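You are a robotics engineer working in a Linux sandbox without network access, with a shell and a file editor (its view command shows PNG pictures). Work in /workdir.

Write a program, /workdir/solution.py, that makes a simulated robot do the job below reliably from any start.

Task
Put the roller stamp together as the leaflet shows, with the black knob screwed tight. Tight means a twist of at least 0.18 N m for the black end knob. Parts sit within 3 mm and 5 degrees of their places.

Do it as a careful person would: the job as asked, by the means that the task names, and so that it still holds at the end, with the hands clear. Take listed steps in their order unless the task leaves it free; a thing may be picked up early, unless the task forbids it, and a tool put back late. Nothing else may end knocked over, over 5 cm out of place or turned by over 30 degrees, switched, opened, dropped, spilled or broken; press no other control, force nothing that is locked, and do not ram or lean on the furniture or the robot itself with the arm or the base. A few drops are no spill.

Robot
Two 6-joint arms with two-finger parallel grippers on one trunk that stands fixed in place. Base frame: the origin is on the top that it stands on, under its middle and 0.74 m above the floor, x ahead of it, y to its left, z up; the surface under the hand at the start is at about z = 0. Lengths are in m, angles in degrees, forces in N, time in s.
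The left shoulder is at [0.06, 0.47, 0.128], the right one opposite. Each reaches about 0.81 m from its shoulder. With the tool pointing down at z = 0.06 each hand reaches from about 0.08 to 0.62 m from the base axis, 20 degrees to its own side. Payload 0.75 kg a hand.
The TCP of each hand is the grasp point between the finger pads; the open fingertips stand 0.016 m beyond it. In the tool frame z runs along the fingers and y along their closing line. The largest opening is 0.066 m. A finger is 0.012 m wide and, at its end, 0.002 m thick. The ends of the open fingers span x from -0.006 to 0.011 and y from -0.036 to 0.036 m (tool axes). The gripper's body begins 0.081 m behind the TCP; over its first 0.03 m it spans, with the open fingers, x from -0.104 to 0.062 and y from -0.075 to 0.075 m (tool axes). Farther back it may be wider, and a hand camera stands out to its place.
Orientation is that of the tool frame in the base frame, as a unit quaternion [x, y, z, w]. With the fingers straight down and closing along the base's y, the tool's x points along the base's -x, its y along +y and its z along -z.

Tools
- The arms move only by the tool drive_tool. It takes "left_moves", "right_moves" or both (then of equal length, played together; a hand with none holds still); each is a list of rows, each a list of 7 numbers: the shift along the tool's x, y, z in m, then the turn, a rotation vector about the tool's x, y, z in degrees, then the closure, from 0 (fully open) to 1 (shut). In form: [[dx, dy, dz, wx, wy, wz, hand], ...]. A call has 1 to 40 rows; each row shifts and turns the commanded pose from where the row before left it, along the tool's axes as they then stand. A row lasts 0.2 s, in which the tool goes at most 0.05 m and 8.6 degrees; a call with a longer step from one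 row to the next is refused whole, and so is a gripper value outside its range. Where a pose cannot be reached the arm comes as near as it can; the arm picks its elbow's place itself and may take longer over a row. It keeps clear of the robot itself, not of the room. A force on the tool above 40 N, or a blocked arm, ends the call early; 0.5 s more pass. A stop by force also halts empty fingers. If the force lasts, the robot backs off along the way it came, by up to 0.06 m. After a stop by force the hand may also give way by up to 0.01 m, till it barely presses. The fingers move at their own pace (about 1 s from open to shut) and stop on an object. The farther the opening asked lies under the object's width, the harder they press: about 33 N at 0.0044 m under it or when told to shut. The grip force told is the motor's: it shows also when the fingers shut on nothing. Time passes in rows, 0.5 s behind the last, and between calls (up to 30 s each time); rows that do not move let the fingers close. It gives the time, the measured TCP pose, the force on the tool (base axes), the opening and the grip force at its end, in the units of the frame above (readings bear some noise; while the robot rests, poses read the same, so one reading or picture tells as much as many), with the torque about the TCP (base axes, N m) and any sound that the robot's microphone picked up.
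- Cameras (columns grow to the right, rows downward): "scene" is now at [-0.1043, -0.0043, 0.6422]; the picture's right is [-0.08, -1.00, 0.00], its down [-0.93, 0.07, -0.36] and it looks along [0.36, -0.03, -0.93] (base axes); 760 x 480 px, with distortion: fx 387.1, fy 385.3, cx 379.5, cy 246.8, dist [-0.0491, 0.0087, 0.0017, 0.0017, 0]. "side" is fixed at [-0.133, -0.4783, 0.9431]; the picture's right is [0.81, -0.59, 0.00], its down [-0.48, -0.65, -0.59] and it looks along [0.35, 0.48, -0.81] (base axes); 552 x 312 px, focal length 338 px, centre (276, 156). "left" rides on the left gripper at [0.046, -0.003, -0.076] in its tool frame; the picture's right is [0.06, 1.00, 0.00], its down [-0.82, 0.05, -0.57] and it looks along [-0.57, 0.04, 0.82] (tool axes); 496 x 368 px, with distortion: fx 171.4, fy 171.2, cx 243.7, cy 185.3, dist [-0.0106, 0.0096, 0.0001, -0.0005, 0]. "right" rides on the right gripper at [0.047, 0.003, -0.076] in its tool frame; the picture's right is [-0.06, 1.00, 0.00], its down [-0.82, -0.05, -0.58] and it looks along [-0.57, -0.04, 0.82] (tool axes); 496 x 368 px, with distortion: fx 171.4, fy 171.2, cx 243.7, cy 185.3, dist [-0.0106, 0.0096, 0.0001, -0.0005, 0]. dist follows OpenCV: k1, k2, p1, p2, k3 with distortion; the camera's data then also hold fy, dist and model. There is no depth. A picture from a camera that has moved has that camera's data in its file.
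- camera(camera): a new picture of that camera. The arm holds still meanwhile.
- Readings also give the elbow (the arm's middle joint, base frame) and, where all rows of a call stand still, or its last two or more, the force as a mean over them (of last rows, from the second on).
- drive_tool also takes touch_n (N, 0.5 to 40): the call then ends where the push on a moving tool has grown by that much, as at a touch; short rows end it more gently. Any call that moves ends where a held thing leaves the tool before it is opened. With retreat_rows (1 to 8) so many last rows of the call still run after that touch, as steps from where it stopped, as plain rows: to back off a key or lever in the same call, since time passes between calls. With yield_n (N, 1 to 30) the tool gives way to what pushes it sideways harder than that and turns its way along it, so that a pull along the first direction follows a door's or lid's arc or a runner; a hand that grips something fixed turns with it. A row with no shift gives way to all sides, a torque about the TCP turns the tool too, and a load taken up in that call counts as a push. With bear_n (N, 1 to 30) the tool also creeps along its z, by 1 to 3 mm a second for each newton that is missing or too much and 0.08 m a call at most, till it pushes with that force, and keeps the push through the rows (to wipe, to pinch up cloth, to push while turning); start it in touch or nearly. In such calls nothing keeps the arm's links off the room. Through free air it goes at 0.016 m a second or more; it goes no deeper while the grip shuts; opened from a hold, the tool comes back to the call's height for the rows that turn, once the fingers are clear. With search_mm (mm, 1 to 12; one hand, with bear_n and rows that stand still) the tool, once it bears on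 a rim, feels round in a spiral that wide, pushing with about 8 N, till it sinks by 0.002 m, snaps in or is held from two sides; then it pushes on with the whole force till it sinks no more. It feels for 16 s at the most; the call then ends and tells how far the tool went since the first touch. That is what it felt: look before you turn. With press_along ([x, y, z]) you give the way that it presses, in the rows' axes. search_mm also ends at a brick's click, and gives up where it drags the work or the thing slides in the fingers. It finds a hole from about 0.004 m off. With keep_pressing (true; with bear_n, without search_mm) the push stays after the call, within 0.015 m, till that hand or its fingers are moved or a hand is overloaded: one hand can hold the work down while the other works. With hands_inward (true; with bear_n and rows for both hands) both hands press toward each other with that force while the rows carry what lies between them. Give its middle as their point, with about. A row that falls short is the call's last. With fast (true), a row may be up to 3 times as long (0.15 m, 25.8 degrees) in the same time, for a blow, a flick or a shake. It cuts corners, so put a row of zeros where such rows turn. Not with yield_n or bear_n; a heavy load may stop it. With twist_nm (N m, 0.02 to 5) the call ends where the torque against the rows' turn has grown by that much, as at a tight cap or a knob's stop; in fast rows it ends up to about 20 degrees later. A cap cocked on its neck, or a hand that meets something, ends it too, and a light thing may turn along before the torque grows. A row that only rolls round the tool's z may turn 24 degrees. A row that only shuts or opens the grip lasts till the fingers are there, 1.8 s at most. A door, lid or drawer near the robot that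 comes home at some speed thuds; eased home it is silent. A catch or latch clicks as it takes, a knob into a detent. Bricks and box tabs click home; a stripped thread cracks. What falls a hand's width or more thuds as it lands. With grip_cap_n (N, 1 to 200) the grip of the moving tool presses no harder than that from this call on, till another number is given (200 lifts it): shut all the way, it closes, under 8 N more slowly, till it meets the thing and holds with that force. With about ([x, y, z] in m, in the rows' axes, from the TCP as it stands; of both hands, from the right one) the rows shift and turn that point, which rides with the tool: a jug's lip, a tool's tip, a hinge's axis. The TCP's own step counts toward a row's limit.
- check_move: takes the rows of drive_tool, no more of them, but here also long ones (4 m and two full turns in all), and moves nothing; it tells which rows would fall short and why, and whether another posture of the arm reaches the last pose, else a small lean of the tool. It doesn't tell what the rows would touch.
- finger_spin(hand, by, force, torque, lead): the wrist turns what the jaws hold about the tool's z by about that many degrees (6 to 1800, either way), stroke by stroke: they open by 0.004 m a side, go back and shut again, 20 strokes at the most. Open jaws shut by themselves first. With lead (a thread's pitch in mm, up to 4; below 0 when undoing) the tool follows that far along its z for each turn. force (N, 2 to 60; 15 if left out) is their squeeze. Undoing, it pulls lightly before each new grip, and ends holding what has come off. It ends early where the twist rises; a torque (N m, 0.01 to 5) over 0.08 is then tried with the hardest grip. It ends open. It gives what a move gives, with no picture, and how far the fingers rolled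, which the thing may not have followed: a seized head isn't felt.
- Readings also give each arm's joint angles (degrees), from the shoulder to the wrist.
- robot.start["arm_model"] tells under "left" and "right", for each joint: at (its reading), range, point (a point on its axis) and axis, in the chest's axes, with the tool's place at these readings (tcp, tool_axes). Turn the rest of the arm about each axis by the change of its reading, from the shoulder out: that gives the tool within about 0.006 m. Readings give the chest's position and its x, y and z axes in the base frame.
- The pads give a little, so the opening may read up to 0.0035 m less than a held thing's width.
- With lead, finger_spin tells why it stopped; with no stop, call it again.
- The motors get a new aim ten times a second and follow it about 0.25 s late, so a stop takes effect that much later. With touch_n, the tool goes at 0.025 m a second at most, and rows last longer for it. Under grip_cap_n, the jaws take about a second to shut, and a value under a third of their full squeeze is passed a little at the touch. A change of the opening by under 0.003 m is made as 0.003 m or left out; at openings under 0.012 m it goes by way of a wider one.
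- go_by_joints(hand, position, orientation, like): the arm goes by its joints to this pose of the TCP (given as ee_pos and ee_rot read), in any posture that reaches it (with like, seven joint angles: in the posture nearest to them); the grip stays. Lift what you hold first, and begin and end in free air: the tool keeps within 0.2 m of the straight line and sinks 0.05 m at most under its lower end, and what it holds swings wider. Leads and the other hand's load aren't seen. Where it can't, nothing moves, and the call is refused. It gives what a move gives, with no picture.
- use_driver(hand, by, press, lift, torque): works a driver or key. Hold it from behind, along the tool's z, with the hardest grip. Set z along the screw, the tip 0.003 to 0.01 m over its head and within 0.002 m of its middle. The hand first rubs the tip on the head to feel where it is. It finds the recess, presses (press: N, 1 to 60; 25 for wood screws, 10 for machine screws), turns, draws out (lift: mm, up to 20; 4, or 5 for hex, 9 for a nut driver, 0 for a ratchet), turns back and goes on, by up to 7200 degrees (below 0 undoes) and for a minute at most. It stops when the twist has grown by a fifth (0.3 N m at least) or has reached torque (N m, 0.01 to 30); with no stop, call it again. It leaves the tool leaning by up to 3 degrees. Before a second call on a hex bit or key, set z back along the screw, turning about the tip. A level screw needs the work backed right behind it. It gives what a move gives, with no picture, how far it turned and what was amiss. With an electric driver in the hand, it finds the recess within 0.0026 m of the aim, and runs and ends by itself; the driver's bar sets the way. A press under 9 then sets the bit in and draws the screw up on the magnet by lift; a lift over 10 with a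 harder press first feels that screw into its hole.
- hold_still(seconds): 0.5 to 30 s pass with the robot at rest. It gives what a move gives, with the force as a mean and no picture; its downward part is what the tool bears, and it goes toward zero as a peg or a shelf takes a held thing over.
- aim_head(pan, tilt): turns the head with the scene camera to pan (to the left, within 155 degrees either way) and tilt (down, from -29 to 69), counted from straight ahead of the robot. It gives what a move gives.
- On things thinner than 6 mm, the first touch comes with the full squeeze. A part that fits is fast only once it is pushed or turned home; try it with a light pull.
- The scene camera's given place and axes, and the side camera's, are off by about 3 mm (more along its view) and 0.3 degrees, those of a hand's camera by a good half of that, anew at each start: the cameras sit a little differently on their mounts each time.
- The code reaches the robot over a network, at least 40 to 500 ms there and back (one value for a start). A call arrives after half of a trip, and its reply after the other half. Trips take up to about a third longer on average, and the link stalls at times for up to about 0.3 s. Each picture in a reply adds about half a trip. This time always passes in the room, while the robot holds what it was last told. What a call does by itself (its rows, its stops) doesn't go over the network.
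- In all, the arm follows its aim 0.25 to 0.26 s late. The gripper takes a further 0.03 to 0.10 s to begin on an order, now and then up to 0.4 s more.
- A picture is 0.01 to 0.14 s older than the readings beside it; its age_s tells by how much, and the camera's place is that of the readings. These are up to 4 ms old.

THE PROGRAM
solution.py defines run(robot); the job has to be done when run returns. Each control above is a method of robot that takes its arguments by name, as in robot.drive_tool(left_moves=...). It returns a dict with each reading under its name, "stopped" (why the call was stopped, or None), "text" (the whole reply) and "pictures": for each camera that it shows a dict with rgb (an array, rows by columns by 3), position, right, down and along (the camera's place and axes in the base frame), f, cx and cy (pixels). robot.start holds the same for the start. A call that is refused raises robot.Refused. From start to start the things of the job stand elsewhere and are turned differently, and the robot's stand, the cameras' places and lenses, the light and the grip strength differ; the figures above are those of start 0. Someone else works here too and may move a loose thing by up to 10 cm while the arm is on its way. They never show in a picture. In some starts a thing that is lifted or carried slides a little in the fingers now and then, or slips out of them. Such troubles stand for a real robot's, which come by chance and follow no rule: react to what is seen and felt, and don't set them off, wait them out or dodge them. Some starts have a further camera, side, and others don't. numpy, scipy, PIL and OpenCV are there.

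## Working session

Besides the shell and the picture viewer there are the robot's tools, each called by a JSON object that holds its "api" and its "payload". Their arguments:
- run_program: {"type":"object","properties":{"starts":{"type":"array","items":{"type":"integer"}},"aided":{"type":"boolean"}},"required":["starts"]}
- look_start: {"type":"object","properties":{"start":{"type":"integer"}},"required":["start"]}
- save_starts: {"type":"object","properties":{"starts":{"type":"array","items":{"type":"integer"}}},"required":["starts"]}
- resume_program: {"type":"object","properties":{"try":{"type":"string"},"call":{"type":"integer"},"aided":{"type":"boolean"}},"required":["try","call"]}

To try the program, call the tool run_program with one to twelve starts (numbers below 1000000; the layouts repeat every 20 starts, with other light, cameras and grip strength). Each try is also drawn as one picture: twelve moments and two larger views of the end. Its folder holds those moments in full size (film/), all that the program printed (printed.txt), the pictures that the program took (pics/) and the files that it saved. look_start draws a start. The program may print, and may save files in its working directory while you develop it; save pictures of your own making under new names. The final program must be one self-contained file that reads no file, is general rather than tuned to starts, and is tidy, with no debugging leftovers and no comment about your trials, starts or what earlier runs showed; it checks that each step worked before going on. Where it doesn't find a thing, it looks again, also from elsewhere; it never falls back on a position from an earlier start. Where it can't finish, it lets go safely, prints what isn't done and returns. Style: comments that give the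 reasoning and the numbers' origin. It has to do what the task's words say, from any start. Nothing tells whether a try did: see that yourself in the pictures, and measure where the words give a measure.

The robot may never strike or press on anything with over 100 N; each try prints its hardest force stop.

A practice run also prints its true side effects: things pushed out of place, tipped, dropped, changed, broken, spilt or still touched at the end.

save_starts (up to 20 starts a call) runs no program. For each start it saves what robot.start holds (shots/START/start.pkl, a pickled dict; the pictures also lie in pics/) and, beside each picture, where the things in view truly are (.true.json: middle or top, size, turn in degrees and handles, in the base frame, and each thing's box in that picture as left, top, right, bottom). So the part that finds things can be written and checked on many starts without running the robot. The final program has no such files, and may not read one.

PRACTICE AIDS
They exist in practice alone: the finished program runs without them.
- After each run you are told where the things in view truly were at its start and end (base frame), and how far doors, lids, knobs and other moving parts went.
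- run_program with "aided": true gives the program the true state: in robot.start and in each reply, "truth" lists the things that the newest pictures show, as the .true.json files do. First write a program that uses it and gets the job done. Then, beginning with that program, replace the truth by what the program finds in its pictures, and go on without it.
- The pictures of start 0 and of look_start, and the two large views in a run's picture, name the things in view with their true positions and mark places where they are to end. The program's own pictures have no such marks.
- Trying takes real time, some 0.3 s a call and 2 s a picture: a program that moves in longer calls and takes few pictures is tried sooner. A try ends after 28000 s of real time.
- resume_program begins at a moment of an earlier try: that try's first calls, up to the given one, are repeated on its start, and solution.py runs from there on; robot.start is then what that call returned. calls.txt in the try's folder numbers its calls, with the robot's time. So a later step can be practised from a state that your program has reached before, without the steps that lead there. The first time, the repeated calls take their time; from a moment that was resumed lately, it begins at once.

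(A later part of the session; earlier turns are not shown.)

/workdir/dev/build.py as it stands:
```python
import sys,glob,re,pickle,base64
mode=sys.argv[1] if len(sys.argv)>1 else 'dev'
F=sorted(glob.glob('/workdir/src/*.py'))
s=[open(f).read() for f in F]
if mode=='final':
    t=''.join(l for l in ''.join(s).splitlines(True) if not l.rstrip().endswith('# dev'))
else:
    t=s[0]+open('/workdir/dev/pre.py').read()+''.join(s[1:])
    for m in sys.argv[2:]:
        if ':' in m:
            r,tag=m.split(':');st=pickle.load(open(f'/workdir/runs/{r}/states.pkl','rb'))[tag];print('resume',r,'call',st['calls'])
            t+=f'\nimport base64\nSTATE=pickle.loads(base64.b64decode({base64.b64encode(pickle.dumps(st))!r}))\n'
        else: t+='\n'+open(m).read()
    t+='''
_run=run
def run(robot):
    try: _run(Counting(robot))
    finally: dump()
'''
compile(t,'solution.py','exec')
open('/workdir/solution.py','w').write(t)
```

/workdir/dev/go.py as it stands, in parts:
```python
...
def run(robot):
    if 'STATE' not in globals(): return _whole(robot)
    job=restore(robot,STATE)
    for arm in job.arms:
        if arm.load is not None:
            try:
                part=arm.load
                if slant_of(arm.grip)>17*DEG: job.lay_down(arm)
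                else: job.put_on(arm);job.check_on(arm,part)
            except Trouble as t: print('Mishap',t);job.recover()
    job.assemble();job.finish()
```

```bash
cd /workdir && sed -n 451,880p src/e_job.py
```

```text
        slack = 0.0 if away_from is None else 0.05
        places = [upright((x, y, 0), yaw * DEG) for x in np.arange(0.19 - slack / 2, 0.231 + slack, 0.02)
                  for y in np.arange(-0.06 - slack, 0.021 + slack, 0.02) for yaw in (-90, -102, -78)]
        points = spread_out(places, np.vstack([BLOCK.corners, STACK.corners])[::4])
        arm = self.arm_for(self.body)
        costs = crowding(clearances(points, [each for each in self.obstacles(arm, [self.body]) if each[0] is not TABLE]), 12 * MM)
        costs += [norm(gap(place, upright((0.21, -0.02, 0), -90 * DEG)) * [3, 3, 0, 0, 0, 0.5]) for place in places]
        if away_from is not None:
            costs += 5 * crowding(clearances(points, [(away_from.solids[0], away_from.pose)]), 25 * MM)
        if np.isinf(costs.min()):
            return self.clear_way(self.body)
        place = places[np.argmin(costs)]
        self.pick(arm, self.body, [self.locate_body(arm)], place)
        self.set_down(arm, place)
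        self.locate_body(arm)

    # ------------------------------------------------------------ putting parts on

    def measure_body(self, view, spread, swing):
        """Refits the body, expected within that spread and swing of yaw, standing flat. Tells whether it showed."""
        view = copy.deepcopy(view)
        for part in self.fitted:
            for solid in part.solids:
                view.paint(view.covered, apply(self.body.pose @ part.seat, solid.corners), 1)
        flat = upright(self.body.pose[:3, 3] * [1, 1, 0], heading(self.body.pose[:3, 0]))
        # A wide search can catch on a parallel edge, so it starts from several places.
        wide = spread > 3 * MM
        fit = max((Fit([view], self.body, flat, [spread, spread, MM, 0.2 * DEG, 0.2 * DEG, swing],
                       (12, 8, 5, 3, 2, 1.5) if wide else (5, 3, 2, 1.5), flat @ shift(way * spread))
                   for way in ([0 * X, X, -X, Y, -Y] if wide else [0 * X])), key=lambda fit: fit.score)
        show("body", view, self.body, fit, self.body.pose, mmdeg(fit.spread))  # dev
        if fit.score > SURE:
            self.body.pose = fit.pose
        return fit.score > SURE

    def shows_body(self, view):
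        """Measures the body, which may be a centimetre from where it was thought to be."""
        return self.measure_body(view, 8 * MM, 4 * DEG) and self.measure_body(view, 3 * MM, 2 * DEG)

    def locate_body(self, arm):
        """Measures the body in a picture from across it, where the fingers hide least. Returns that."""
        for attempt in range(3):
            if attempt:
                any(self.update(view) for view in self.overviews())
            sides = heading(self.body.pose[:3, 1]) + np.add.outer([0, 180], [0, 15, -15, 30, -30]).ravel() * DEG
            view = self.look_at(arm, apply(self.body.pose, [-0.055, 0, BLOCK.top]), 0.15, sides=sides)
            if self.shows_body(view):
                return view
        raise Trouble("the body isn't to be found")

    def over_seat(self, arm, side, bottom, aside=(0, 0)):
        """The tool's pose that holds its load level over the seat, with the underside at that height."""
        part, tool = arm.load, pointing_down(side)
        tool = turn_onto(tool @ arm.grip[:3, 2], Z) @ tool
        if not part.is_round:
            tool = turn(Z * -wrapped(2 * heading(tool @ arm.grip[:3, 0])) / 2) @ tool
        middle = np.r_[part.seat[:2, 3] + aside, bottom + part.half_height]
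        return self.body.pose @ pose(tool, middle - tool @ arm.grip[:3, 3])

    def underside(self, arm, x=0.0):
        """The height of the load's underside over that point of the body's centre line."""
        held = inv(self.body.pose) @ arm.pose @ arm.grip
        return ((held[:3, 3] - X * x) @ held[:3, 2] - arm.load.half_height) / held[2, 2]

    def choose_side(self, arm):
        """The camera's heading for putting the load on: the fingers have to come down on either side of the block."""
        part = arm.load
        sides = np.add.outer([0, 180], [0, 12, -12, 24, -24] if part.is_round else [0]).ravel() * DEG
        tools = [self.over_seat(arm, side, part.seat[2, 3] - part.half_height) for side in sides]
        costs = crowding(clearances(spread_out(tools, hand_points(part.width + 8 * MM)), self.obstacles(arm)), 4 * MM)
        return sides[self.choose(arm, tools, costs + 0.5 * np.abs(np.sin(sides)) + 0.2 * np.cos(sides))]

    def take_aim(self, arm, side):
        """Measures the body with the hand already turned as for putting on, so that its errors are much the same.

        The camera sees the whole block when its middle is 33 mm ahead of the fingers and 40 mm beside the load.
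        """
        for attempt in range(3):
            if attempt:
                any(self.update(view) for view in self.overviews())
            tool = self.over_seat(arm, side, STUD.top + 10 * MM)
            ahead, beside, _ = (tool[:3, :3] * [[1], [1], [0]]).T
            middle = apply(self.body.pose, BLOCK.middle) * [1, 1, 0] + Z * tool[2, 3]
            tools = [pose(tool[:3, :3], middle - 33 * MM * ahead + way * 40 * MM * beside) for way in (1, -1)]
            costs = crowding(clearances(spread_out(tools, self.bulk(arm)), self.obstacles(arm)), 20 * MM)
            self.travel(arm, tools[self.choose(arm, tools, costs)], 4 * MM)
            if self.shows_body(self.look(arm)):
                return
        raise Trouble("the body isn't to be found")

    def feel_stud(self, arm, side):
        """The height of the stud's end as this arm reads it, felt by setting the knob on it well off centre.

        The thread lets the knob in by 4 mm only, and the arm's height can be off by half of that.
        """
        above, below = (self.over_seat(arm, side, STUD.top + way * 5 * MM, (0, 3.5 * MM)) for way in (1, -1))
        arm.go(above, MM, 5 * MM)
        arm.move(below, 2 * MM, free=False)
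        felt = self.underside(arm)
        say("   felt", self.rel(arm), arm.reply[arm.side + "_ft_force"])  # dev
        arm.move(above, 3 * MM, free=False)
        return np.clip(felt, STUD.top - 2.5 * MM, STUD.top + 2.5 * MM)

    def slip_over(self, arm, side, gate, x):
        """Gets the load's hole over the end of a shaft at that height. Tells whether it went on.

        Each move lands about as far off as the hole has play, so the hand pecks, in a widening spiral. 7 mm past
        a blocked end press with some 10 N, which neither drags the body nor turns the part much in the fingers.
        """
        for attempt in range(8):
            aside = 0.45 * MM * np.sqrt(attempt) * np.array([np.cos(2.4 * attempt + 2.3), np.sin(2.4 * attempt + 2.3)])
            arm.go(self.over_seat(arm, side, gate + 3.5 * MM, aside), 1.5 * MM, 5 * MM)
            view = self.look(arm)
            # Only the rings leave enough of the block in sight to check on it from here.
            if arm.load not in (self.plate, self.knob) and not self.measure_body(view, 0.7 * MM, 0.3 * DEG):
                return False
            arm.go(self.over_seat(arm, side, gate + 3 * MM, aside), 0.6 * MM, 5 * MM)
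            say("   peck", attempt, "gate %.1f" % (gate / MM), "aside", aside / MM, "from", self.rel(arm), end=" ")  # dev
            arm.move(self.over_seat(arm, side, gate - 7 * MM, aside), 2 * MM, free=False)
            say("to", self.rel(arm), arm.reply[arm.side + "_ft_force"])  # dev
            if self.underside(arm, x) < gate - 2.5 * MM:
                # It may have given way in the fingers instead.
                self.look(arm)
                say("   seen", self.rel(arm), self.underside(arm, x) / MM)  # dev
                if self.underside(arm, x) < gate - 2.5 * MM:
                    return True
            arm.move(self.over_seat(arm, side, gate + 3 * MM), 3 * MM, free=False)
        return False

    def rel(self, arm):  # dev
        held = inv(self.body.pose) @ arm.pose @ arm.grip  # dev
        return np.r_[(held[:3, 3] - arm.load.seat[:3, 3] * [1, 1, 0]) / MM - Z * arm.load.half_height / MM, held[:2, 2] / DEG].round(1)  # dev

    def lower(self, arm):
        """Takes the load over the shafts' ends, the highest first. Returns the camera's heading."""
        part = arm.load
        for _ in range(3):
            if slant_of(arm.grip) > 25 * DEG:
                break
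            side = self.choose_side(arm)
            self.take_aim(arm, side)
            self.travel(arm, self.over_seat(arm, side, STUD.top + 10 * MM), 3 * MM)
            gates = [(self.feel_stud(arm, side), 0.0)] if part is self.knob else part.gates
            if all(self.slip_over(arm, side, gate, x) for gate, x in gates):
                return side
            arm.move(shift(Z * (STUD.top + 12 * MM - self.underside(arm))) @ arm.pose, 5 * MM, free=False)
        raise Trouble(f"the {part.name} doesn't go on")

    def put_on(self, arm):
        """Takes a ring or the plate down to its seat. The knob stays where its thread takes hold."""
        part = arm.load
        side = self.lower(arm)
        floor = part.seat[2, 3] - part.half_height
        # In stages, so that a jam meets no more than some 20 N.
        while part is not self.knob and self.underside(arm) > floor + 2 * MM:
            before = self.underside(arm)
            arm.move(self.over_seat(arm, side, max(before - 13 * MM, floor - 0.5 * MM)), 4 * MM, free=False)
            say("   down", self.rel(arm), arm.reply[arm.side + "_ft_force"])  # dev
            if self.underside(arm) > before - MM:
                if before > floor + 6 * MM:
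                    raise Trouble(f"the {part.name} jams")
                break
        self.let_go(arm, STUD.top - floor + 10 * MM)

    def measure_seated(self, part, view):
        """Measures a part on or up to a centimetre over its seat. Tells whether it showed there."""
        seat = self.body.pose @ part.seat
        fit = max((Fit([view], part, seat, [2 * MM, 2 * MM, 4 * MM, 3 * DEG, 3 * DEG, 3 * DEG], (8, 5, 3, 2, 1.5), shift(Z * lift) @ seat)
                   for lift in (0, 6 * MM)), key=lambda fit: fit.score)
        show("seated", view, part, fit, seat)  # dev
        if fit.score > 0.8 * SURE:
            part.pose = fit.pose
        return fit.score > 0.8 * SURE

    def check_on(self, arm, part):
        """Makes sure that the hand's camera shows the part as fitted, from where it is or else from across the body."""
        self.fitted.append(part)        # so that the body is measured by what the part leaves in sight
        try:
            view = arm.look()
            if not (self.measure_body(view, 2 * MM, DEG) and self.measure_seated(part, view) and self.is_on(part)):
                if not (self.measure_seated(part, self.locate_body(arm)) and self.is_on(part)):
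                    raise Trouble(f"the {part.name} isn't in its place")
        finally:
            self.fitted.pop()

    # ------------------------------------------------------------ screwing the knob down

    def steady_body(self, arm):
        """Grips the block's rear end, leaning back out of the other hand's way. The stamp would turn with the knob."""
        grip = pose(pointing_down(0, 45 * DEG), [-95 * MM, 0, 42 * MM]) @ shift([-PAD, 0, -TIP])
        arm.set_fingers(self.body.width + 20 * MM)
        self.travel(arm, self.body.pose @ grip @ shift(Z * -40 * MM), 3 * MM)
        if not self.shows_body(arm.look()):
            raise Trouble("the body is no longer where it was")
        for back in (15 * MM, 0.0):
            arm.go(self.body.pose @ grip @ shift(Z * -back), MM, 8 * MM)
            self.measure_body(arm.look(), 2 * MM, DEG)
        arm.go(self.body.pose @ grip, MM, 8 * MM)
        arm.set_fingers(0)
        if not self.holds(arm, self.body):
            raise Trouble("the fingers missed the block")

    def choose_stroke(self, arm):
        """The camera's heading at the start of a stroke, such that the hand has room and the wrist range for all of it."""
        tools = [self.over_knob(side) for side in CIRCLE]
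        sweep = np.vstack([hand_points(arm.width) @ turn(Z * angle).T for angle in np.linspace(0, STROKE, 7)])
        costs = crowding(clearances(spread_out(tools, sweep), self.obstacles(arm, [self.body])), 20 * MM)
        for i, joints in enumerate(map(arm.solve, tools)):
            if joints is None or joints[5] + STROKE > arm.limits[1, 5] - 8 * DEG:
                costs[i] = np.inf
        return CIRCLE[self.choose(arm, tools, costs, 0.02)]

    def over_knob(self, side, ahead=0.0):
        """The tool's pose with the knob that far along its x, and the fingertips 2 mm past the knob's rim."""
        return pose(pointing_down(side), self.knob.pose[:3, 3] + Z * (TIP - 4.2 * MM)) @ shift(X * -ahead)

    def measure_knob(self, arm):
        """Refits the knob on the stud. The strokes make the stamp creep, now and then by several millimetres."""
        view = arm.look()
        fit = max((Fit([view], self.knob, self.knob.pose, [spread, spread, MM, DEG, DEG, DEG], reaches)
                   for spread, reaches in ((1.5 * MM, (5, 3, 2, 1.5)), (6 * MM, (16, 12, 8, 5, 3, 2, 1.5)))),
                  key=lambda fit: fit.score)
        show("knob", view, self.knob, fit, self.knob.pose)  # dev
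        if fit.score < 0.8 * SURE:
            raise Trouble("the knob isn't on the stud")
        self.knob.pose = upright(fit.pose[:3, 3])

    def grip_knob(self, arm):
        arm.set_fingers(0)
        if not self.holds(arm, self.knob):
            raise Trouble("the fingers missed the knob")

    def stroke(self, arm, side):
        """Turns the knob by one stroke of the wrist. Tells whether it ran onto its seat."""
        self.measure_knob(arm)
        if not arm.is_at(self.over_knob(side), 1.3 * MM):
            arm.go(self.over_knob(side), 1.2 * MM)
        self.grip_knob(arm)
        start, held = arm.joints[5], apply(inv(arm.pose), self.knob.pose[:3, 3]) * [1, 0, 1]
        stopped = arm.roll(STROKE, twist_nm=0.15)
        say("   stroke", round((arm.joints[5] - start) / DEG), stopped, arm.reply[arm.side + "_torque"], arm.reply[arm.side + "_ft_force"], arm.pose[:3, 3] / MM)  # dev
        self.knob.pose[:2, 3] = apply(arm.pose, held)[:2]
        self.knob.pose[2, 3] -= PITCH * (arm.joints[5] - start) / (2 * np.pi)
        arm.set_fingers(self.knob.width + 10 * MM)
        arm.roll(start - arm.joints[5])
        return bool(stopped)

    def draw_tight(self, arm, side):
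        """Turns the knob on in small steps, and returns the twist that it took last.

        The wrist's own friction, some 0.1 N m, is read first with open fingers and taken off. Single readings
        scatter by 0.025 N m, so three in a row are averaged. The aim is 1.45 times the twist asked for, and
        comes down to 1.2 times if the pads slip over the knob's ribs before that.
        """
        def twist():
            arm.roll(2 * DEG)
            return -np.dot(arm.reply[arm.side + "_torque"], arm.pose[:3, 2])

        arm.go(self.over_knob(side, PAD), MM)
        friction = np.mean([twist() for _ in range(7)][1:])
        self.grip_knob(arm)
        twists = [0.0, 0.0]
        for aim in np.interp(np.arange(25), [12, 24], [1.45, 1.2]) * TIGHT:
            twists.append(twist() - friction)
            if min(np.mean(twists[-3:]), twists[-1]) > aim:
                break
        say("   tight: friction %.2f" % friction, np.round(twists, 2), arm.reply[self.other(arm).side + "_torque"], arm.width)  # dev
        arm.set_fingers(self.knob.width + 10 * MM)
        return min(np.mean(twists[-3:]), twists[-1])

    def tighten(self):
        arm, holder = self.right, self.left
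        self.steady_body(holder)
        self.knob.pose = upright(np.r_[self.body.pose[:2, 3], self.knob.pose[2, 3]])
        arm.set_fingers(self.knob.width + 10 * MM)
        side = self.choose_stroke(arm)
        # The body was last measured by the other arm, which may see it several millimetres elsewhere.
        self.travel(arm, shift(Z * 20 * MM) @ self.over_knob(side), 3 * MM)
        self.measure_knob(arm)
        arm.go(shift(Z * 12 * MM) @ self.over_knob(side), MM, 5 * MM)
        # From where it takes hold, the knob has 6 mm of thread to go: 18 strokes.
        twist = 0.0
        for _ in range(28):
            if self.stroke(arm, side):
                twist = self.draw_tight(arm, side)
                if twist > 1.2 * TIGHT:
                    break
                arm.go(self.over_knob(side), 1.2 * MM)
        self.let_go(arm)
        self.let_go(holder, 40 * MM)
        self.park(holder)
        if twist < 1.2 * TIGHT:
            raise Trouble("the knob doesn't get tight")
        # A thread that binds would feel tight, too, but leave a gap under the knob.
        views = [self.locate_body(arm)]
        for _ in range(2):
            if all(self.measure_seated(part, views[-1]) for part in (self.plate, self.knob)):
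                if gap(self.plate.pose, self.knob.pose)[2] < gap(self.plate.seat, self.knob.seat)[2] + 3 * MM:
                    self.twist = twist
                    return
            views.append(self.look_at(arm, self.knob.pose[:3, 3], 0.12, views))
        raise Trouble("the knob isn't seen to bear on the side plate")

    # ------------------------------------------------------------ the order of things

    def arm_for(self, part):
        """The arm on the part's side, with the other one parked. Wheels are laid out on the board without ribs."""
        if part.pose is None:
            arm = self.arms[self.ribs[0] ^ part.name.endswith("wheel")]
        else:
            arm = self.left if apply(part.pose, part.waist)[1] > 0 else self.right
        self.park(self.other(arm))
        return arm

    def clear_way(self, thing):
        """Moves what most likely covers or crowds this thing: its nearest neighbour, or if it isn't seen the largest part."""
        others = [each for each in self.loose if each is not thing and each.pose is not None]
        if thing.pose is None:
            side = self.arm_for(thing).base[1]
            others = sorted((each for each in others if each.pose[1, 3] * side > 0), key=lambda each: -each.corners.max())
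        else:
            points = apply(thing.pose, thing.corners)
            others = sorted(others + [self.body] * (thing is not self.body),
                            key=lambda each: clearances(points, [(solid, each.pose) for solid in each.solids]).min())
        other = next((each for each in others if each not in self.laid_aside), None)
        if other is None:
            self.laid_aside = []
            raise Trouble(f"nothing seems to be in the way of the {thing.name}")
        self.laid_aside.append(other)
        if other is self.body:
            # The body has to come back, so the part is taken out of its corner meanwhile.
            self.bring_body(away_from=thing)
            other = thing
        arm = self.arm_for(other)
        self.pick(arm, other, self.locate(arm, other))
        self.lay_down(arm)

    def step(self):
        """Does the next thing that is due."""
        if not self.body_is_handy():
            return self.bring_body()
        if not self.loose:
            return self.tighten()
        part = self.loose[0]
        arm = self.arm_for(part)
        try:
            views = self.locate(arm, part)
        except Blocked as trouble:
            print(f"Looking for something in the way: {trouble}.")
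            return self.clear_way(part)
        # A part that slipped over the axle may have found its seat by itself.
        if not self.is_on(part):
            self.pick(arm, part, views)
            mark(self, "put %s %d" % (part.name, len(STATES)))  # dev
            # What could only be had aslant is laid flat, to be picked up afresh.
            if slant_of(arm.grip) > 17 * DEG:
                return self.lay_down(arm)
            self.put_on(arm)
            self.check_on(arm, part)
        self.fitted.append(self.loose.pop(0))
        self.laid_aside = []

    def free_hand(self, arm):
        """Leaves the hand empty and open, without dropping what it still holds."""
        arm.drive([np.zeros(6)] * 2)
        if arm.load is self.body and arm.width > 3 * MM:
            held = arm.pose @ arm.grip
            self.set_down(arm, upright(held[:3, 3] * [1, 1, 0], heading(held[:3, 0])))
        elif arm.load is not None and arm.width > 3 * MM:
            self.lay_down(arm)
        elif arm.closure == 1 or arm.pose[2, 3] < TRAVEL_HEIGHT - 15 * MM:
            self.let_go(arm)

    def recover(self):
        for arm in self.arms:
            self.free_hand(arm)
        if not self.loose:
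            self.loose.append(self.fitted.pop())        # the knob has to be found on the stud anew
        if not any(self.update(view) for view in self.overviews()):
            raise Trouble("the body isn't to be seen upright")

    def assemble(self):
        """Works until the knob is tight. After a mishap it frees the hands, looks round and goes on from there."""
        mishaps, upset = 0, False
        for _ in range(50):
            try:
                if upset:
                    self.recover()
                    upset = False
                mark(self, "step %d" % len(STATES))  # dev
                self.step()
            except (Trouble, self.robot.Refused) as trouble:
                print(f"Mishap: {trouble}.")
                mishaps, upset = mishaps + 1, True
            if self.twist or mishaps > 12:
                return

    def finish(self):
        """Leaves both hands empty and away from the work, and says how far the job has got."""
        for action in (self.free_hand, self.park):
            for arm in self.arms:
                try:
                    action(arm)
                except (Trouble, self.robot.Refused) as trouble:
                    print(f"While clearing the {arm.side} hand: {trouble}.")
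        if self.loose:
            print("Not done: still to go on, in this order: " + ", ".join(part.name for part in self.loose) + ".")
        elif not self.twist:
            print("Not done: the knob is on, but not known to be tight.")
        else:
            print(f"Done: the stamp is together, and the knob took {self.twist:.2f} N m.")


def run(robot):
    job = Job(robot)
    DEBUG["job"] = job  # dev
    try:
        job.survey()
        for arm in job.arms:
            job.calibrate(arm)
        job.assemble()
    except (Trouble, robot.Refused) as trouble:
        print(f"Can't begin: {trouble}.")
    job.finish()
```

```bash
cd /workdir && sed -i 's/else: job.put_on(arm);job.check_on(arm,part)$/else: job.put_on(arm);job.check_on(arm,part);job.fitted.append(job.loose.pop(0))/' dev/go.py && sed -i 's/gap(self.plate.seat, self.knob.seat)\[2\] + 3 \* MM/gap(self.plate.seat, self.knob.seat)[2] + 3.5 * MM/' src/e_job.py && python dev/build.py dev dev/go.py && cat dev/go.py
```

```text
KEEP=True
_whole=run
def run(robot):
    if 'STATE' not in globals(): return _whole(robot)
    job=restore(robot,STATE)
    for arm in job.arms:
        if arm.load is not None:
            try:
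                part=arm.load
                if slant_of(arm.grip)>17*DEG: job.lay_down(arm)
                else: job.put_on(arm);job.check_on(arm,part);job.fitted.append(job.loose.pop(0))
            except Trouble as t: print('Mishap',t);job.recover()
    job.assemble();job.finish()
```

{"api": "run_program", "payload": {"starts": [6,5], "aided": true}}

```text
start 6: the program ran to its end; ended at 1368 s after 883 calls; force stops 0; side effects: none; picture: runs/028_start6/film.png
truly, at the start (base frame, m): roller stamp body middle [0.281, -0.018, 0.036], turned -40.0 degrees; teal dot wheel middle [0.184, 0.145, 0.014], turned -7.0 degrees; white spacer middle [0.324, -0.322, 0.009], turned -117.0 degrees; yellow star wheel middle [0.193, 0.305, 0.015], turned 109.0 degrees; white spacer middle [0.26, -0.264, 0.013], turned 85.0 degrees; pink heart wheel middle [0.323, 0.246, 0.015], turned -10.0 degrees; side plate middle [0.338, -0.171, 0.008], turned -83.0 degrees; black end knob middle [0.196, -0.363, 0.008], turned -140.0 degrees; spacer board middle [0.243, -0.231, 0.009], turned -83.0 degrees; wheel board middle [0.241, 0.233, 0.005], turned -96.0 degrees
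truly, at the end (base frame, m): roller stamp body middle [0.203, 0.012, 0.036], turned -90.0 degrees; teal dot wheel middle [0.202, -0.037, 0.01], turned 148.0 degrees; white spacer middle [0.202, -0.037, 0.04], turned 58.0 degrees; yellow star wheel middle [0.203, -0.037, 0.03], turned -132.0 degrees; white spacer middle [0.203, -0.036, 0.02], turned 155.0 degrees; pink heart wheel middle [0.202, -0.037, 0.05], turned -21.0 degrees; side plate middle [0.202, -0.008, 0.059], turned 90.0 degrees; black end knob middle [0.203, -0.036, 0.07], turned 116.0 degrees; wheel board middle [0.241, 0.233, 0.005], turned -96.0 degrees; spacer board middle [0.241, -0.225, 0.009], turned -83.0 degrees
 0.08 -0.02]
   stroke 120 None [0.11, 0.15, 0.1] [-1.6, -6.3, 0.9] [200.25 -35.03  84.41]
  [205] knob knob score 0.43 n 79 at [200.18 -36.12  71.94] tilt 0.1 | err [-2.82 -0.12 -0.06] true tilt 0 | moved [-0.13 -0.97  0.08  0.06  0.08 -0.  ]
   stroke 119 None [-0.02, -0.11, 0.11] [2.7, 11.3, 0.0] [199.24 -35.58  82.87]
  [206] knob knob score 0.41 n 86 at [199.32 -36.71  71.68] tilt 0.0 | err [-2.68  0.29  0.68] true tilt 0 | moved [ 0.09 -0.24  0.07 -0.02  0.04 -0.01]
   stroke 120 None [-0.15, 0.19, 0.11] [0.9, -0.9, -0.6] [198.96 -36.28  84.32]
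  [207] knob knob score 0.42 n 86 at [199.31 -36.42  71.46] tilt 0.1 | err [-2.69  0.58  0.46] true tilt 0 | moved [ 0.32 -0.4   0.11  0.03  0.07 -0.  ]
   stroke 119 None [0.14, 0.02, 0.09] [-1.0, -5.1, -0.7] [199.44 -35.72  84.89]
  [208] knob knob score 0.41 n 82 at [199.3  -36.38  71.13] tilt 0.0 | err [-2.7   0.62  0.13] true tilt 0 | moved [-0.17 -0.74  0.   -0.02  0.03 -0.  ]
   stroke 119 None [0.32, -0.16, 0.11] [-1.5, -2.6, 0.5] [199.15 -35.28  82.58]
  [209] knob knob score 0.41 n 75 at [198.98 -36.58  70.61] tilt 0.1 | err [-2.02  0.42  0.61] true tilt 0 | moved [-0.15 -0.74 -0.19 -0.03  0.08 -0.01]
   stroke 119 None [0.05, 0.01, 0.1] [1.1, -1.3, -0.5] [199.35 -36.39  83.11]
  [210] knob knob score 0.41 n 84 at [199.52 -36.03  70.53] tilt 0.0 | err [-2.48 -0.03  0.53] true tilt 0 | moved [ 0.17 -0.12  0.25 -0.04  0.01 -0.01]
   stroke 28 stopped in row 3 (right hand): the torque grew by the amount asked; the commanded pose is now the measured one [-0.03, 0.05, -0.09] [0.0, 3.3, 2.0] [200.35 -36.    82.71]
   tight: friction 0.09 [0.   0.   0.14 0.21 0.26 0.31 0.32] [0.02, 0.02, -0.17] 0.0238
  [211] body body score 0.61 n 69 at [200.92 -36.98   0.22] tilt 0.0 | err [-2.08 -1.98  0.22] true tilt 0 yaw err -0.0 | moved [-1.81 -4.63  0.07  0.01  0.03  1.66] | [1.83 0.41 0.89 0.2  0.19 1.04]
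  [212] body body score 0.61 n 72 at [201.04 -37.     0.24] tilt 0.0 | err [-1.96 -2.    0.24] true tilt 0 yaw err 0.0 | moved [ 0.11 -0.01  0.03 -0.    0.    0.07] | [1.3  0.4  0.88 0.2  0.19 0.74]
  [213] seated side plate score 0.25 n 138 at [201.05  -8.88  58.7 ] tilt 1.1 | err [-0.95 -0.88 -0.3 ] true tilt 0 yaw err -0.9 | moved [-0.01 -0.46 -1.06  0.9  -0.68 -0.94]
  [214] seated knob score 0.48 n 86 at [200.69 -36.01  70.28] tilt 0.5 | err [-2.31 -0.01  0.28] true tilt 0 | moved [-0.39  1.01  0.04  0.11  0.41 -0.23]
Done: the stamp is together, and the knob took 0.29 N m.
#### mark end call 883 time 1368.0

start 5: the program ran to its end; ended at 988 s after 694 calls; force stops 0; side effects: none; picture: runs/028_start5/film.png
truly, at the start (base frame, m): roller stamp body middle [0.163, 0.024, 0.036], turned 29.0 degrees; teal dot wheel middle [0.253, 0.254, 0.013], turned 26.0 degrees; white spacer middle [0.169, -0.327, 0.013], turned 85.0 degrees; yellow star wheel middle [0.181, 0.174, 0.013], turned -174.0 degrees; white spacer middle [0.08, -0.299, 0.011], turned -168.0 degrees; pink heart wheel middle [0.228, 0.321, 0.015], turned 170.0 degrees; side plate middle [0.164, -0.152, 0.012], turned 94.0 degrees; black end knob middle [0.248, -0.169, 0.012], turned -71.0 degrees; wheel board middle [0.154, 0.266, 0.005], turned -82.0 degrees; spacer board middle [0.16, -0.241, 0.009], turned -71.0 degrees
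truly, at the end (base frame, m): roller stamp body middle [0.212, 0.022, 0.036], turned -87.0 degrees; teal dot wheel middle [0.215, -0.026, 0.01], turned 126.0 degrees; white spacer middle [0.214, -0.026, 0.02], turned -16.0 degrees; yellow star wheel middle [0.215, -0.026, 0.03], turned -108.0 degrees; white spacer middle [0.214, -0.026, 0.04], turned -160.0 degrees; pink heart wheel middle [0.214, -0.026, 0.05], turned -169.0 degrees; side plate middle [0.213, 0.003, 0.059], turned -87.0 degrees; black end knob middle [0.214, -0.026, 0.07], turned -139.0 degrees; wheel board middle [0.154, 0.267, 0.005], turned -82.0 degrees; spacer board middle [0.16, -0.242, 0.009], turned -71.0 degrees; roller stamp leaflet middle [0.41, -0.072, 0.133], turned -88.0 degrees
1.54 -0.06 -0.1   0.01 -0.01]
   stroke 119 None [0.13, -0.26, 0.15] [-0.5, -1.8, -1.0] [218.4  -24.74  84.75]
  [171] knob knob score 0.50 n 86 at [218.71 -25.9   72.11] tilt 0.1 | err [5.71 0.1  1.11] true tilt 0 | moved [ 0.27 -0.88  0.   -0.07 -0.07 -0.01]
   stroke 119 None [0.0, -0.12, 0.09] [-0.2, -2.8, 0.7] [219.74 -24.81  83.62]
  [172] knob knob score 0.47 n 83 at [219.21 -25.26  71.73] tilt 0.1 | err [6.21 0.74 0.73] true tilt 0 | moved [-0.55 -1.13 -0.05 -0.09  0.04 -0.  ]
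   stroke 119 None [-0.21, -0.24, 0.11] [3.9, 10.9, -0.2] [220.42 -24.94  85.16]
  [173] knob knob score 0.50 n 86 at [219.62 -25.36  71.64] tilt 0.0 | err [5.62 0.64 0.64] true tilt 0 | moved [-0.83 -0.78  0.24 -0.03 -0.03 -0.02]
   stroke 119 None [0.24, 0.01, 0.12] [0.4, -2.6, 1.5] [219.8  -24.21  82.94]
  [174] knob knob score 0.45 n 86 at [218.87 -25.44  71.24] tilt 0.1 | err [5.87 0.56 1.24] true tilt 0 | moved [-0.97 -0.93 -0.07  0.01 -0.05 -0.  ]
   stroke 119 None [-0.14, 0.06, 0.09] [3.1, 8.0, 0.4] [220.04 -24.61  84.94]
  [175] knob knob score 0.48 n 86 at [219.72 -25.48  70.95] tilt 0.1 | err [5.72 0.52 0.95] true tilt 0 | moved [-0.36 -0.7   0.04  0.06 -0.09 -0.01]
   stroke 119 None [-0.09, -0.22, 0.16] [0.7, 1.3, 5.8] [220.75 -24.52  82.54]
  [176] knob knob score 0.46 n 86 at [219.91 -25.41  70.59] tilt 0.0 | err [5.91 0.59 0.59] true tilt 0 | moved [-0.87 -1.07 -0.02  0.03  0.   -0.01]
   stroke 24 stopped in row 3 (right hand): the torque grew by the amount asked; the commanded pose is now the measured one [-0.08, 0.0, -0.41] [1.0, 3.5, -0.3] [220.52 -25.25  82.85]
   tight: friction 0.09 [0.   0.   0.19 0.2  0.2  0.24 0.29 0.35] [-0.08, 0.07, -0.16] 0.0238
  [177] body body score 0.55 n 90 at [219.74 -25.34   0.13] tilt 0.0 | err [ 5.28 -0.4   0.13] true tilt 0 yaw err -0.4 | moved [ 3.36 -4.99  0.23  0.02  0.   -0.92] | [0.76 0.41 0.9  0.2  0.19 0.43]
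  [178] body body score 0.59 n 71 at [220.48 -25.3    0.11] tilt 0.0 | err [ 6.02 -0.37  0.11] true tilt 0 yaw err 0.1 | moved [ 0.73  0.04 -0.02 -0.01 -0.    0.41] | [1.38 0.41 0.89 0.2  0.19 0.8 ]
  [179] seated side plate score 0.36 n 138 at [219.59   3.16  58.53] tilt 0.7 | err [ 6.59  0.16 -0.47] true tilt 0 yaw err 1.1 | moved [ 0.65 -0.1  -1.07  0.56 -0.45  1.06]
  [180] seated knob score 0.56 n 86 at [220.31 -24.11  70.77] tilt 0.1 | err [6.31 1.89 0.77] true tilt 0 | moved [-0.15  1.19  0.66  0.08 -0.08 -0.09]
Done: the stamp is together, and the knob took 0.29 N m.
#### mark end call 694 time 987.8
```

```bash
cd /workdir && for r in 028_start6 028_start5; do echo == $r; grep -nE "Mishap|Looking|Done|Not done|SOUND|####|peck|felt|tight|grip:|calibrated" runs/$r/printed.txt | cut -c1-200; done
```

```text
== 028_start6
24:calibrated left 10 0.019 [ 0.39 -0.15 -0.16 -1.47  0.03 -1.74] [-0.   -0.71 -0.14 -0.08 -0.13 -0.  ]
40:calibrated right 10 0.041 [-0.15  0.14 -0.57 -0.2   1.25  2.26] [ 0.   -0.16 -0.91  0.37 -0.08 -0.  ]
41:#### mark step 0 call 44 time 94.1
44:   grip: cost 0.07 tilt 0 open 0.0494 in hand 0
53:#### mark step 1 call 74 time 129.1
57:   grip: cost 0.84 tilt 22 open 0.058800000000000005 in hand 0
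58:   grip: cost 0.84 tilt 22 open 0.058800000000000005 in hand 0
64:#### mark put teal wheel 2 call 97 time 161.0
70:   peck 0 gate 72.0 aside [-0.  0.] from [-0.2 -0.3 74.2 -0.1  0. ] to [-0.8 -0.7 64.5  0.4  0. ] [-0.9, 4.4, 1.6]
75:   peck 0 gate 57.0 aside [-0.  0.] from [-0.7 -0.9 61.  -0.2  0.1] to [ 0.6  0.1 50.4  0.2 -0.1] [-0.2, -0.5, 3.0]
84:#### mark step 3 call 130 time 197.2
89:   grip: cost 0.60 tilt 1 open 0.0412 in hand 0
90:   grip: cost 0.60 tilt 1 open 0.0412 in hand 0
96:#### mark put first spacer 4 call 150 time 225.9
102:   peck 0 gate 72.0 aside [-0.  0.] from [-0.3  0.7 76.1  0.  -0.2] to [ 0.7  0.6 64.7  0.  -0.1] [-0.3, 1.3, 2.5]
107:   peck 0 gate 57.0 aside [-0.  0.] from [ 0.1  0.5 60.  -0.1  0. ] to [-0.2 -0.8 51.3 -0.1 -0.3] [1.7, 1.9, 3.2]
115:#### mark step 5 call 180 time 265.0
128:   grip: cost 0.69 tilt 0 open 0.058800000000000005 in hand 0
129:   grip: cost 0.69 tilt 0 open 0.058800000000000005 in hand 0
135:#### mark put yellow wheel 6 call 206 time 305.2
141:   peck 0 gate 72.0 aside [-0.  0.] from [-0.1  0.2 74.2  0.2 -0. ] to [ 0.1 -0.7 65.6 -0.3  0. ] [0.7, -1.5, 2.1]
146:   peck 0 gate 57.0 aside [-0.  0.] from [ 0.3 -0.3 59.9 -0.1  0. ] to [ 1.3  0.5 56.1 -0.8 -0.4] [1.8, -5.7, 11.6]
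149:   peck 1 gate 57.0 aside [-0.01 -0.45] from [ 0.1 -0.8 60.3 -0.  -0. ] to [ 0.5 -0.4 51.1 -0.3 -0.2] [0.3, -1.4, 2.5]
157:#### mark step 7 call 242 time 342.1
161:   grip: cost 0.58 tilt 21 open 0.0412 in hand 0
162:   grip: cost 0.58 tilt 21 open 0.0412 in hand 0
168:#### mark put second spacer 8 call 265 time 374.8
174:   peck 0 gate 72.0 aside [-0.  0.] from [ 0.1  0.3 76.5 -0.1 -0.1] to [-0.2 -0.5 66.1  0.2  0.2] [0.0, 1.6, 3.8]
179:   peck 0 gate 57.0 aside [-0.  0.] from [ 0.5 -0.  60.1 -0.1  0.1] to [-0.9  0.5 51.3 -0.1 -0.1] [0.8, 2.1, 3.7]
186:#### mark step 9 call 293 time 408.6
190:   grip: cost 0.77 tilt 0 open 0.058800000000000005 in hand 0
191:   grip: cost 0.77 tilt 0 open 0.058800000000000005 in hand 0
197:#### mark put pink wheel 10 call 319 time 446.2
203:   peck 0 gate 72.0 aside [-0.  0.] from [ 0.5  0.4 74.1 -0.1 -0.2] to [ 0.4 -1.  65.6  0.   0.1] [-0.7, -1.0, 1.9]
208:   peck 0 gate 57.0 aside [-0.  0.] from [-0.2 -0.3 60.1  0.2  0.1] to [ 1.1  0.6 55.7 -0.3 -0.2] [-0.5, 0.8, 10.4]
211:   peck 1 gate 57.0 aside [-0.01 -0.45] from [ 0.4 -0.5 60.1 -0.1 -0.1] to [-1.2 -0.5 50.4 -0.2 -0.1] [-1.4, 1.9, 1.3]
217:#### mark step 11 call 355 time 479.6
228:Looking for something in the way: the side plate can't be got at.
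231:   grip: cost 0.07 tilt 0 open 0.0494 in hand 0
250:Mishap: the side plate can't be got at.
254:#### mark step 12 call 417 time 597.6
267:   grip: cost 2.73 tilt 17 open 0.0388 in hand 0
268:   grip: cost 2.73 tilt 17 open 0.0388 in hand 0
274:#### mark put side plate 13 call 459 time 665.1
279:   peck 0 gate 72.0 aside [-0.  0.] from [ 0.1  0.1 75.3  0.  -0. ] to [ 0.5  0.2 63.9 -0.2  0.1] [-0.2, 3.2, 1.7]
283:   peck 0 gate 63.7 aside [-0.  0.] from [-0.2  0.3 66.4  0.  -0.1] to [-0.1  0.  56.6 -0.3  0. ] [0.1, -1.7, 4.3]
288:#### mark step 14 call 482 time 691.5
292:   grip: cost 6.79 tilt 45 open 0.0388 in hand 135
293:   grip: cost 6.79 tilt 45 open 0.0388 in hand 135
300:#### mark put knob 15 call 509 time 725.5
303:#### mark step 16 call 517 time 740.4
307:   grip: cost 2.27 tilt 43 open 0.0388 in hand 45
308:   grip: cost 2.27 tilt 43 open 0.0388 in hand 45
309:Mishap: the right hand has no free way to [ 0.23 -0.26  0.05].
312:#### mark step 17 call 529 time 765.8
322:   grip: cost 2.26 tilt 43 open 0.0388 in hand 45
323:   grip: cost 2.26 tilt 43 open 0.0388 in hand 45
324:Mishap: the right hand has no free way to [ 0.23 -0.26  0.05].
327:#### mark step 18 call 551 time 815.6
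364:Looking for something in the way: the knob isn't to be found.
365:Mishap: nothing seems to be in the way of the knob.
368:#### mark step 19 call 615 time 938.4
392:   grip: cost 2.29 tilt 44 open 0.0388 in hand 45
393:   grip: cost 2.29 tilt 44 open 0.0388 in hand 45
400:#### mark put knob 20 call 671 time 1035.5
403:#### mark step 21 call 678 time 1049.0
407:   grip: cost 0.22 tilt 1 open 0.0388 in hand 0
408:   grip: cost 0.22 tilt 1 open 0.0388 in hand 0
415:#### mark put knob 22 call 699 time 1076.1
420:   felt [-1.3  2.4 71.9  0.4  0.1] [0.8, 5.1, 12.2]
423:   peck 0 gate 71.9 aside [-0.  0.] from [ 0.1 -1.4 73.3  0.  -0. ] to [-0.3 -0.2 68.1  0.4  0.3] [-0.3, 1.1, 7.4]
429:#### mark step 23 call 724 time 1108.2
473:   tight: friction 0.09 [0.   0.   0.14 0.21 0.26 0.31 0.32] [0.02, 0.02, -0.17] 0.0238
478:Done: the stamp is together, and the knob took 0.29 N m.
479:#### mark end call 883 time 1368.0
== 028_start5
24:calibrated left 10 0.035 [ 1.    0.6  -0.48 -4.08 -0.58  3.51] [-0.    0.23 -0.86  0.44 -0.12  0.  ]
40:calibrated right 9 0.041 [-0.32 -0.33  0.21  0.41 -1.98  0.12] [ 0.   -0.08 -0.34  0.15  0.03 -0.  ]
41:#### mark step 0 call 44 time 95.0
44:   grip: cost 0.07 tilt 0 open 0.0494 in hand 0
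53:#### mark step 1 call 71 time 130.1
58:   grip: cost 0.82 tilt 21 open 0.058800000000000005 in hand 0
59:   grip: cost 0.82 tilt 21 open 0.058800000000000005 in hand 0
65:#### mark put teal wheel 2 call 88 time 154.5
71:   peck 0 gate 72.0 aside [-0.  0.] from [-0.4  0.4 75.   0.  -0.2] to [ 0.3 -0.1 66.1 -0.2 -0. ] [0.3, -1.5, 3.2]
76:   peck 0 gate 57.0 aside [-0.  0.] from [ 0.7  0.3 62.1 -0.1  0. ] to [ 0.5  1.  56.9 -0.5 -0.3] [1.5, -0.5, 12.6]
79:   peck 1 gate 57.0 aside [-0.01 -0.45] from [-1.1 -0.5 59.9  0.3 -0. ] to [ 0.4 -0.9 51.6  0.2  0.1] [0.8, -1.7, 3.9]
89:#### mark step 3 call 131 time 201.8
94:   grip: cost 0.72 tilt 1 open 0.0412 in hand 0
95:   grip: cost 0.72 tilt 1 open 0.0412 in hand 0
101:#### mark put first spacer 4 call 149 time 225.2
107:   peck 0 gate 72.0 aside [-0.  0.] from [ 0.4  0.2 75.1  0.1  0. ] to [ 0.1  0.  65.8  0.1 -0. ] [0.8, 1.5, 2.2]
112:   peck 0 gate 57.0 aside [-0.  0.] from [ 0.1  0.1 60.1 -0.  -0. ] to [-0.7  1.  56.3  0.5 -0. ] [-1.3, 1.2, 9.6]
115:   peck 1 gate 57.0 aside [-0.01 -0.45] from [ 0.2 -0.5 59.9 -0.   0. ] to [-2.  -0.8 56.2  0.3 -0.1] [1.7, 0.6, 9.6]
118:   peck 2 gate 57.0 aside [0.44 0.46] from [ 0.2  0.7 59.3  0.2 -0.1] to [-0.9  1.  56.4  0.3 -0.1] [1.7, 1.4, 12.5]
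121:   peck 3 gate 57.0 aside [-0.78 -0.06] from [-0.6 -0.1 59.9 -0.1  0.2] to [-0.8  0.5 53.5  0.4 -0.1] [0.3, 0.9, 1.9]
131:#### mark step 5 call 205 time 284.4
144:   grip: cost 0.75 tilt 1 open 0.058800000000000005 in hand 0
145:   grip: cost 0.75 tilt 1 open 0.058800000000000005 in hand 0
151:#### mark put yellow wheel 6 call 238 time 337.2
157:   peck 0 gate 72.0 aside [-0.  0.] from [-0.8  0.3 74.4  0.2  0.1] to [-0.5 -0.5 64.5 -0.1  0.2] [2.0, -3.3, 2.1]
162:   peck 0 gate 57.0 aside [-0.  0.] from [ 0.5  0.1 59.5  0.1  0. ] to [-0.5 -0.3 49.4 -0.2 -0.1] [1.7, -3.2, 2.7]
170:#### mark step 7 call 267 time 368.7
174:   grip: cost 2.34 tilt 16 open 0.0412 in hand 23
175:   grip: cost 2.34 tilt 16 open 0.0412 in hand 23
181:#### mark put second spacer 8 call 288 time 396.6
183:#### mark step 9 call 297 time 411.1
188:   grip: cost 0.78 tilt 1 open 0.0412 in hand 0
189:   grip: cost 0.78 tilt 1 open 0.0412 in hand 0
195:#### mark put second spacer 10 call 318 time 437.1
201:   peck 0 gate 72.0 aside [-0.  0.] from [ 0.2  0.1 74.3 -0.1  0.1] to [ 0.6  0.7 64.2 -0.1 -0. ] [0.2, 3.1, 2.8]
206:   peck 0 gate 57.0 aside [-0.  0.] from [-0.2 -0.2 59.7 -0.1  0.1] to [-1.1  1.4 56.8  0.1 -0.2] [0.5, 0.8, 10.5]
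209:   peck 1 gate 57.0 aside [-0.01 -0.45] from [-0.4  0.  59.8  0.  -0.2] to [-0.2 -0.5 51.7 -0.  -0. ] [0.3, 0.8, 2.4]
216:#### mark step 11 call 356 time 481.5
220:   grip: cost 0.67 tilt 1 open 0.058800000000000005 in hand 0
221:   grip: cost 0.67 tilt 1 open 0.058800000000000005 in hand 0
227:#### mark put pink wheel 12 call 381 time 517.7
233:   peck 0 gate 72.0 aside [-0.  0.] from [-0.3  0.2 74.2  0.3 -0. ] to [ 0.1  0.3 64.1  0.1 -0. ] [-0.6, -2.0, 2.6]
238:   peck 0 gate 57.0 aside [-0.  0.] from [-1.   0.  56.5  0.  -0.1] to [-0.3 -0.4 52.4 -0.2 -0.2] [-0.1, 2.6, 1.5]
245:#### mark step 13 call 407 time 542.7
250:   grip: cost 1.85 tilt 0 open 0.044800000000000006 in hand 0
251:   grip: cost 1.85 tilt 0 open 0.044800000000000006 in hand 0
257:#### mark put side plate 14 call 428 time 578.0
262:   peck 0 gate 72.0 aside [-0.  0.] from [ 0.2 -0.2 75.5  0.  -0. ] to [-1.   1.  71.   0.5  0. ] [0.2, 1.7, 6.8]
264:   peck 1 gate 72.0 aside [-0.01 -0.45] from [-0.4 -0.2 74.6 -0.  -0. ] to [ 0.1 -0.5 68.2  0.4  0.2] [-0.6, 1.3, 2.2]
268:   peck 0 gate 63.7 aside [-0.  0.] from [-0.   0.  66.1  0.1 -0.1] to [ 0.5  0.4 57.8 -0.  -0.1] [0.5, 0.7, 2.4]
273:#### mark step 15 call 458 time 611.3
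277:   grip: cost 3.53 tilt 16 open 0.0388 in hand 75
278:   grip: cost 3.53 tilt 16 open 0.0388 in hand 75
285:#### mark put knob 16 call 478 time 641.2
288:#### mark step 17 call 486 time 656.2
292:   grip: cost 0.33 tilt 3 open 0.0388 in hand 0
293:   grip: cost 0.33 tilt 3 open 0.0388 in hand 0
300:#### mark put knob 18 call 501 time 676.9
305:   felt [-0.5  3.3 72.1  0.5 -0.2] [1.3, 1.9, 13.3]
308:   peck 0 gate 72.1 aside [-0.  0.] from [ 0.5  0.1 75.1 -0.  -0. ] to [ 0.8  0.3 72.1  0.3 -0.2] [-0.4, -2.2, 9.0]
311:   peck 1 gate 72.1 aside [-0.01 -0.45] from [ 0.  -0.8 75.6 -0.1 -0.1] to [ 0.  -1.2 68.   0.   0.2] [-0.7, 0.4, 5.7]
317:#### mark step 19 call 528 time 712.3
361:   tight: friction 0.09 [0.   0.   0.19 0.2  0.2  0.24 0.29 0.35] [-0.08, 0.07, -0.16] 0.0238
366:Done: the stamp is together, and the knob took 0.29 N m.
367:#### mark end call 694 time 987.8
```

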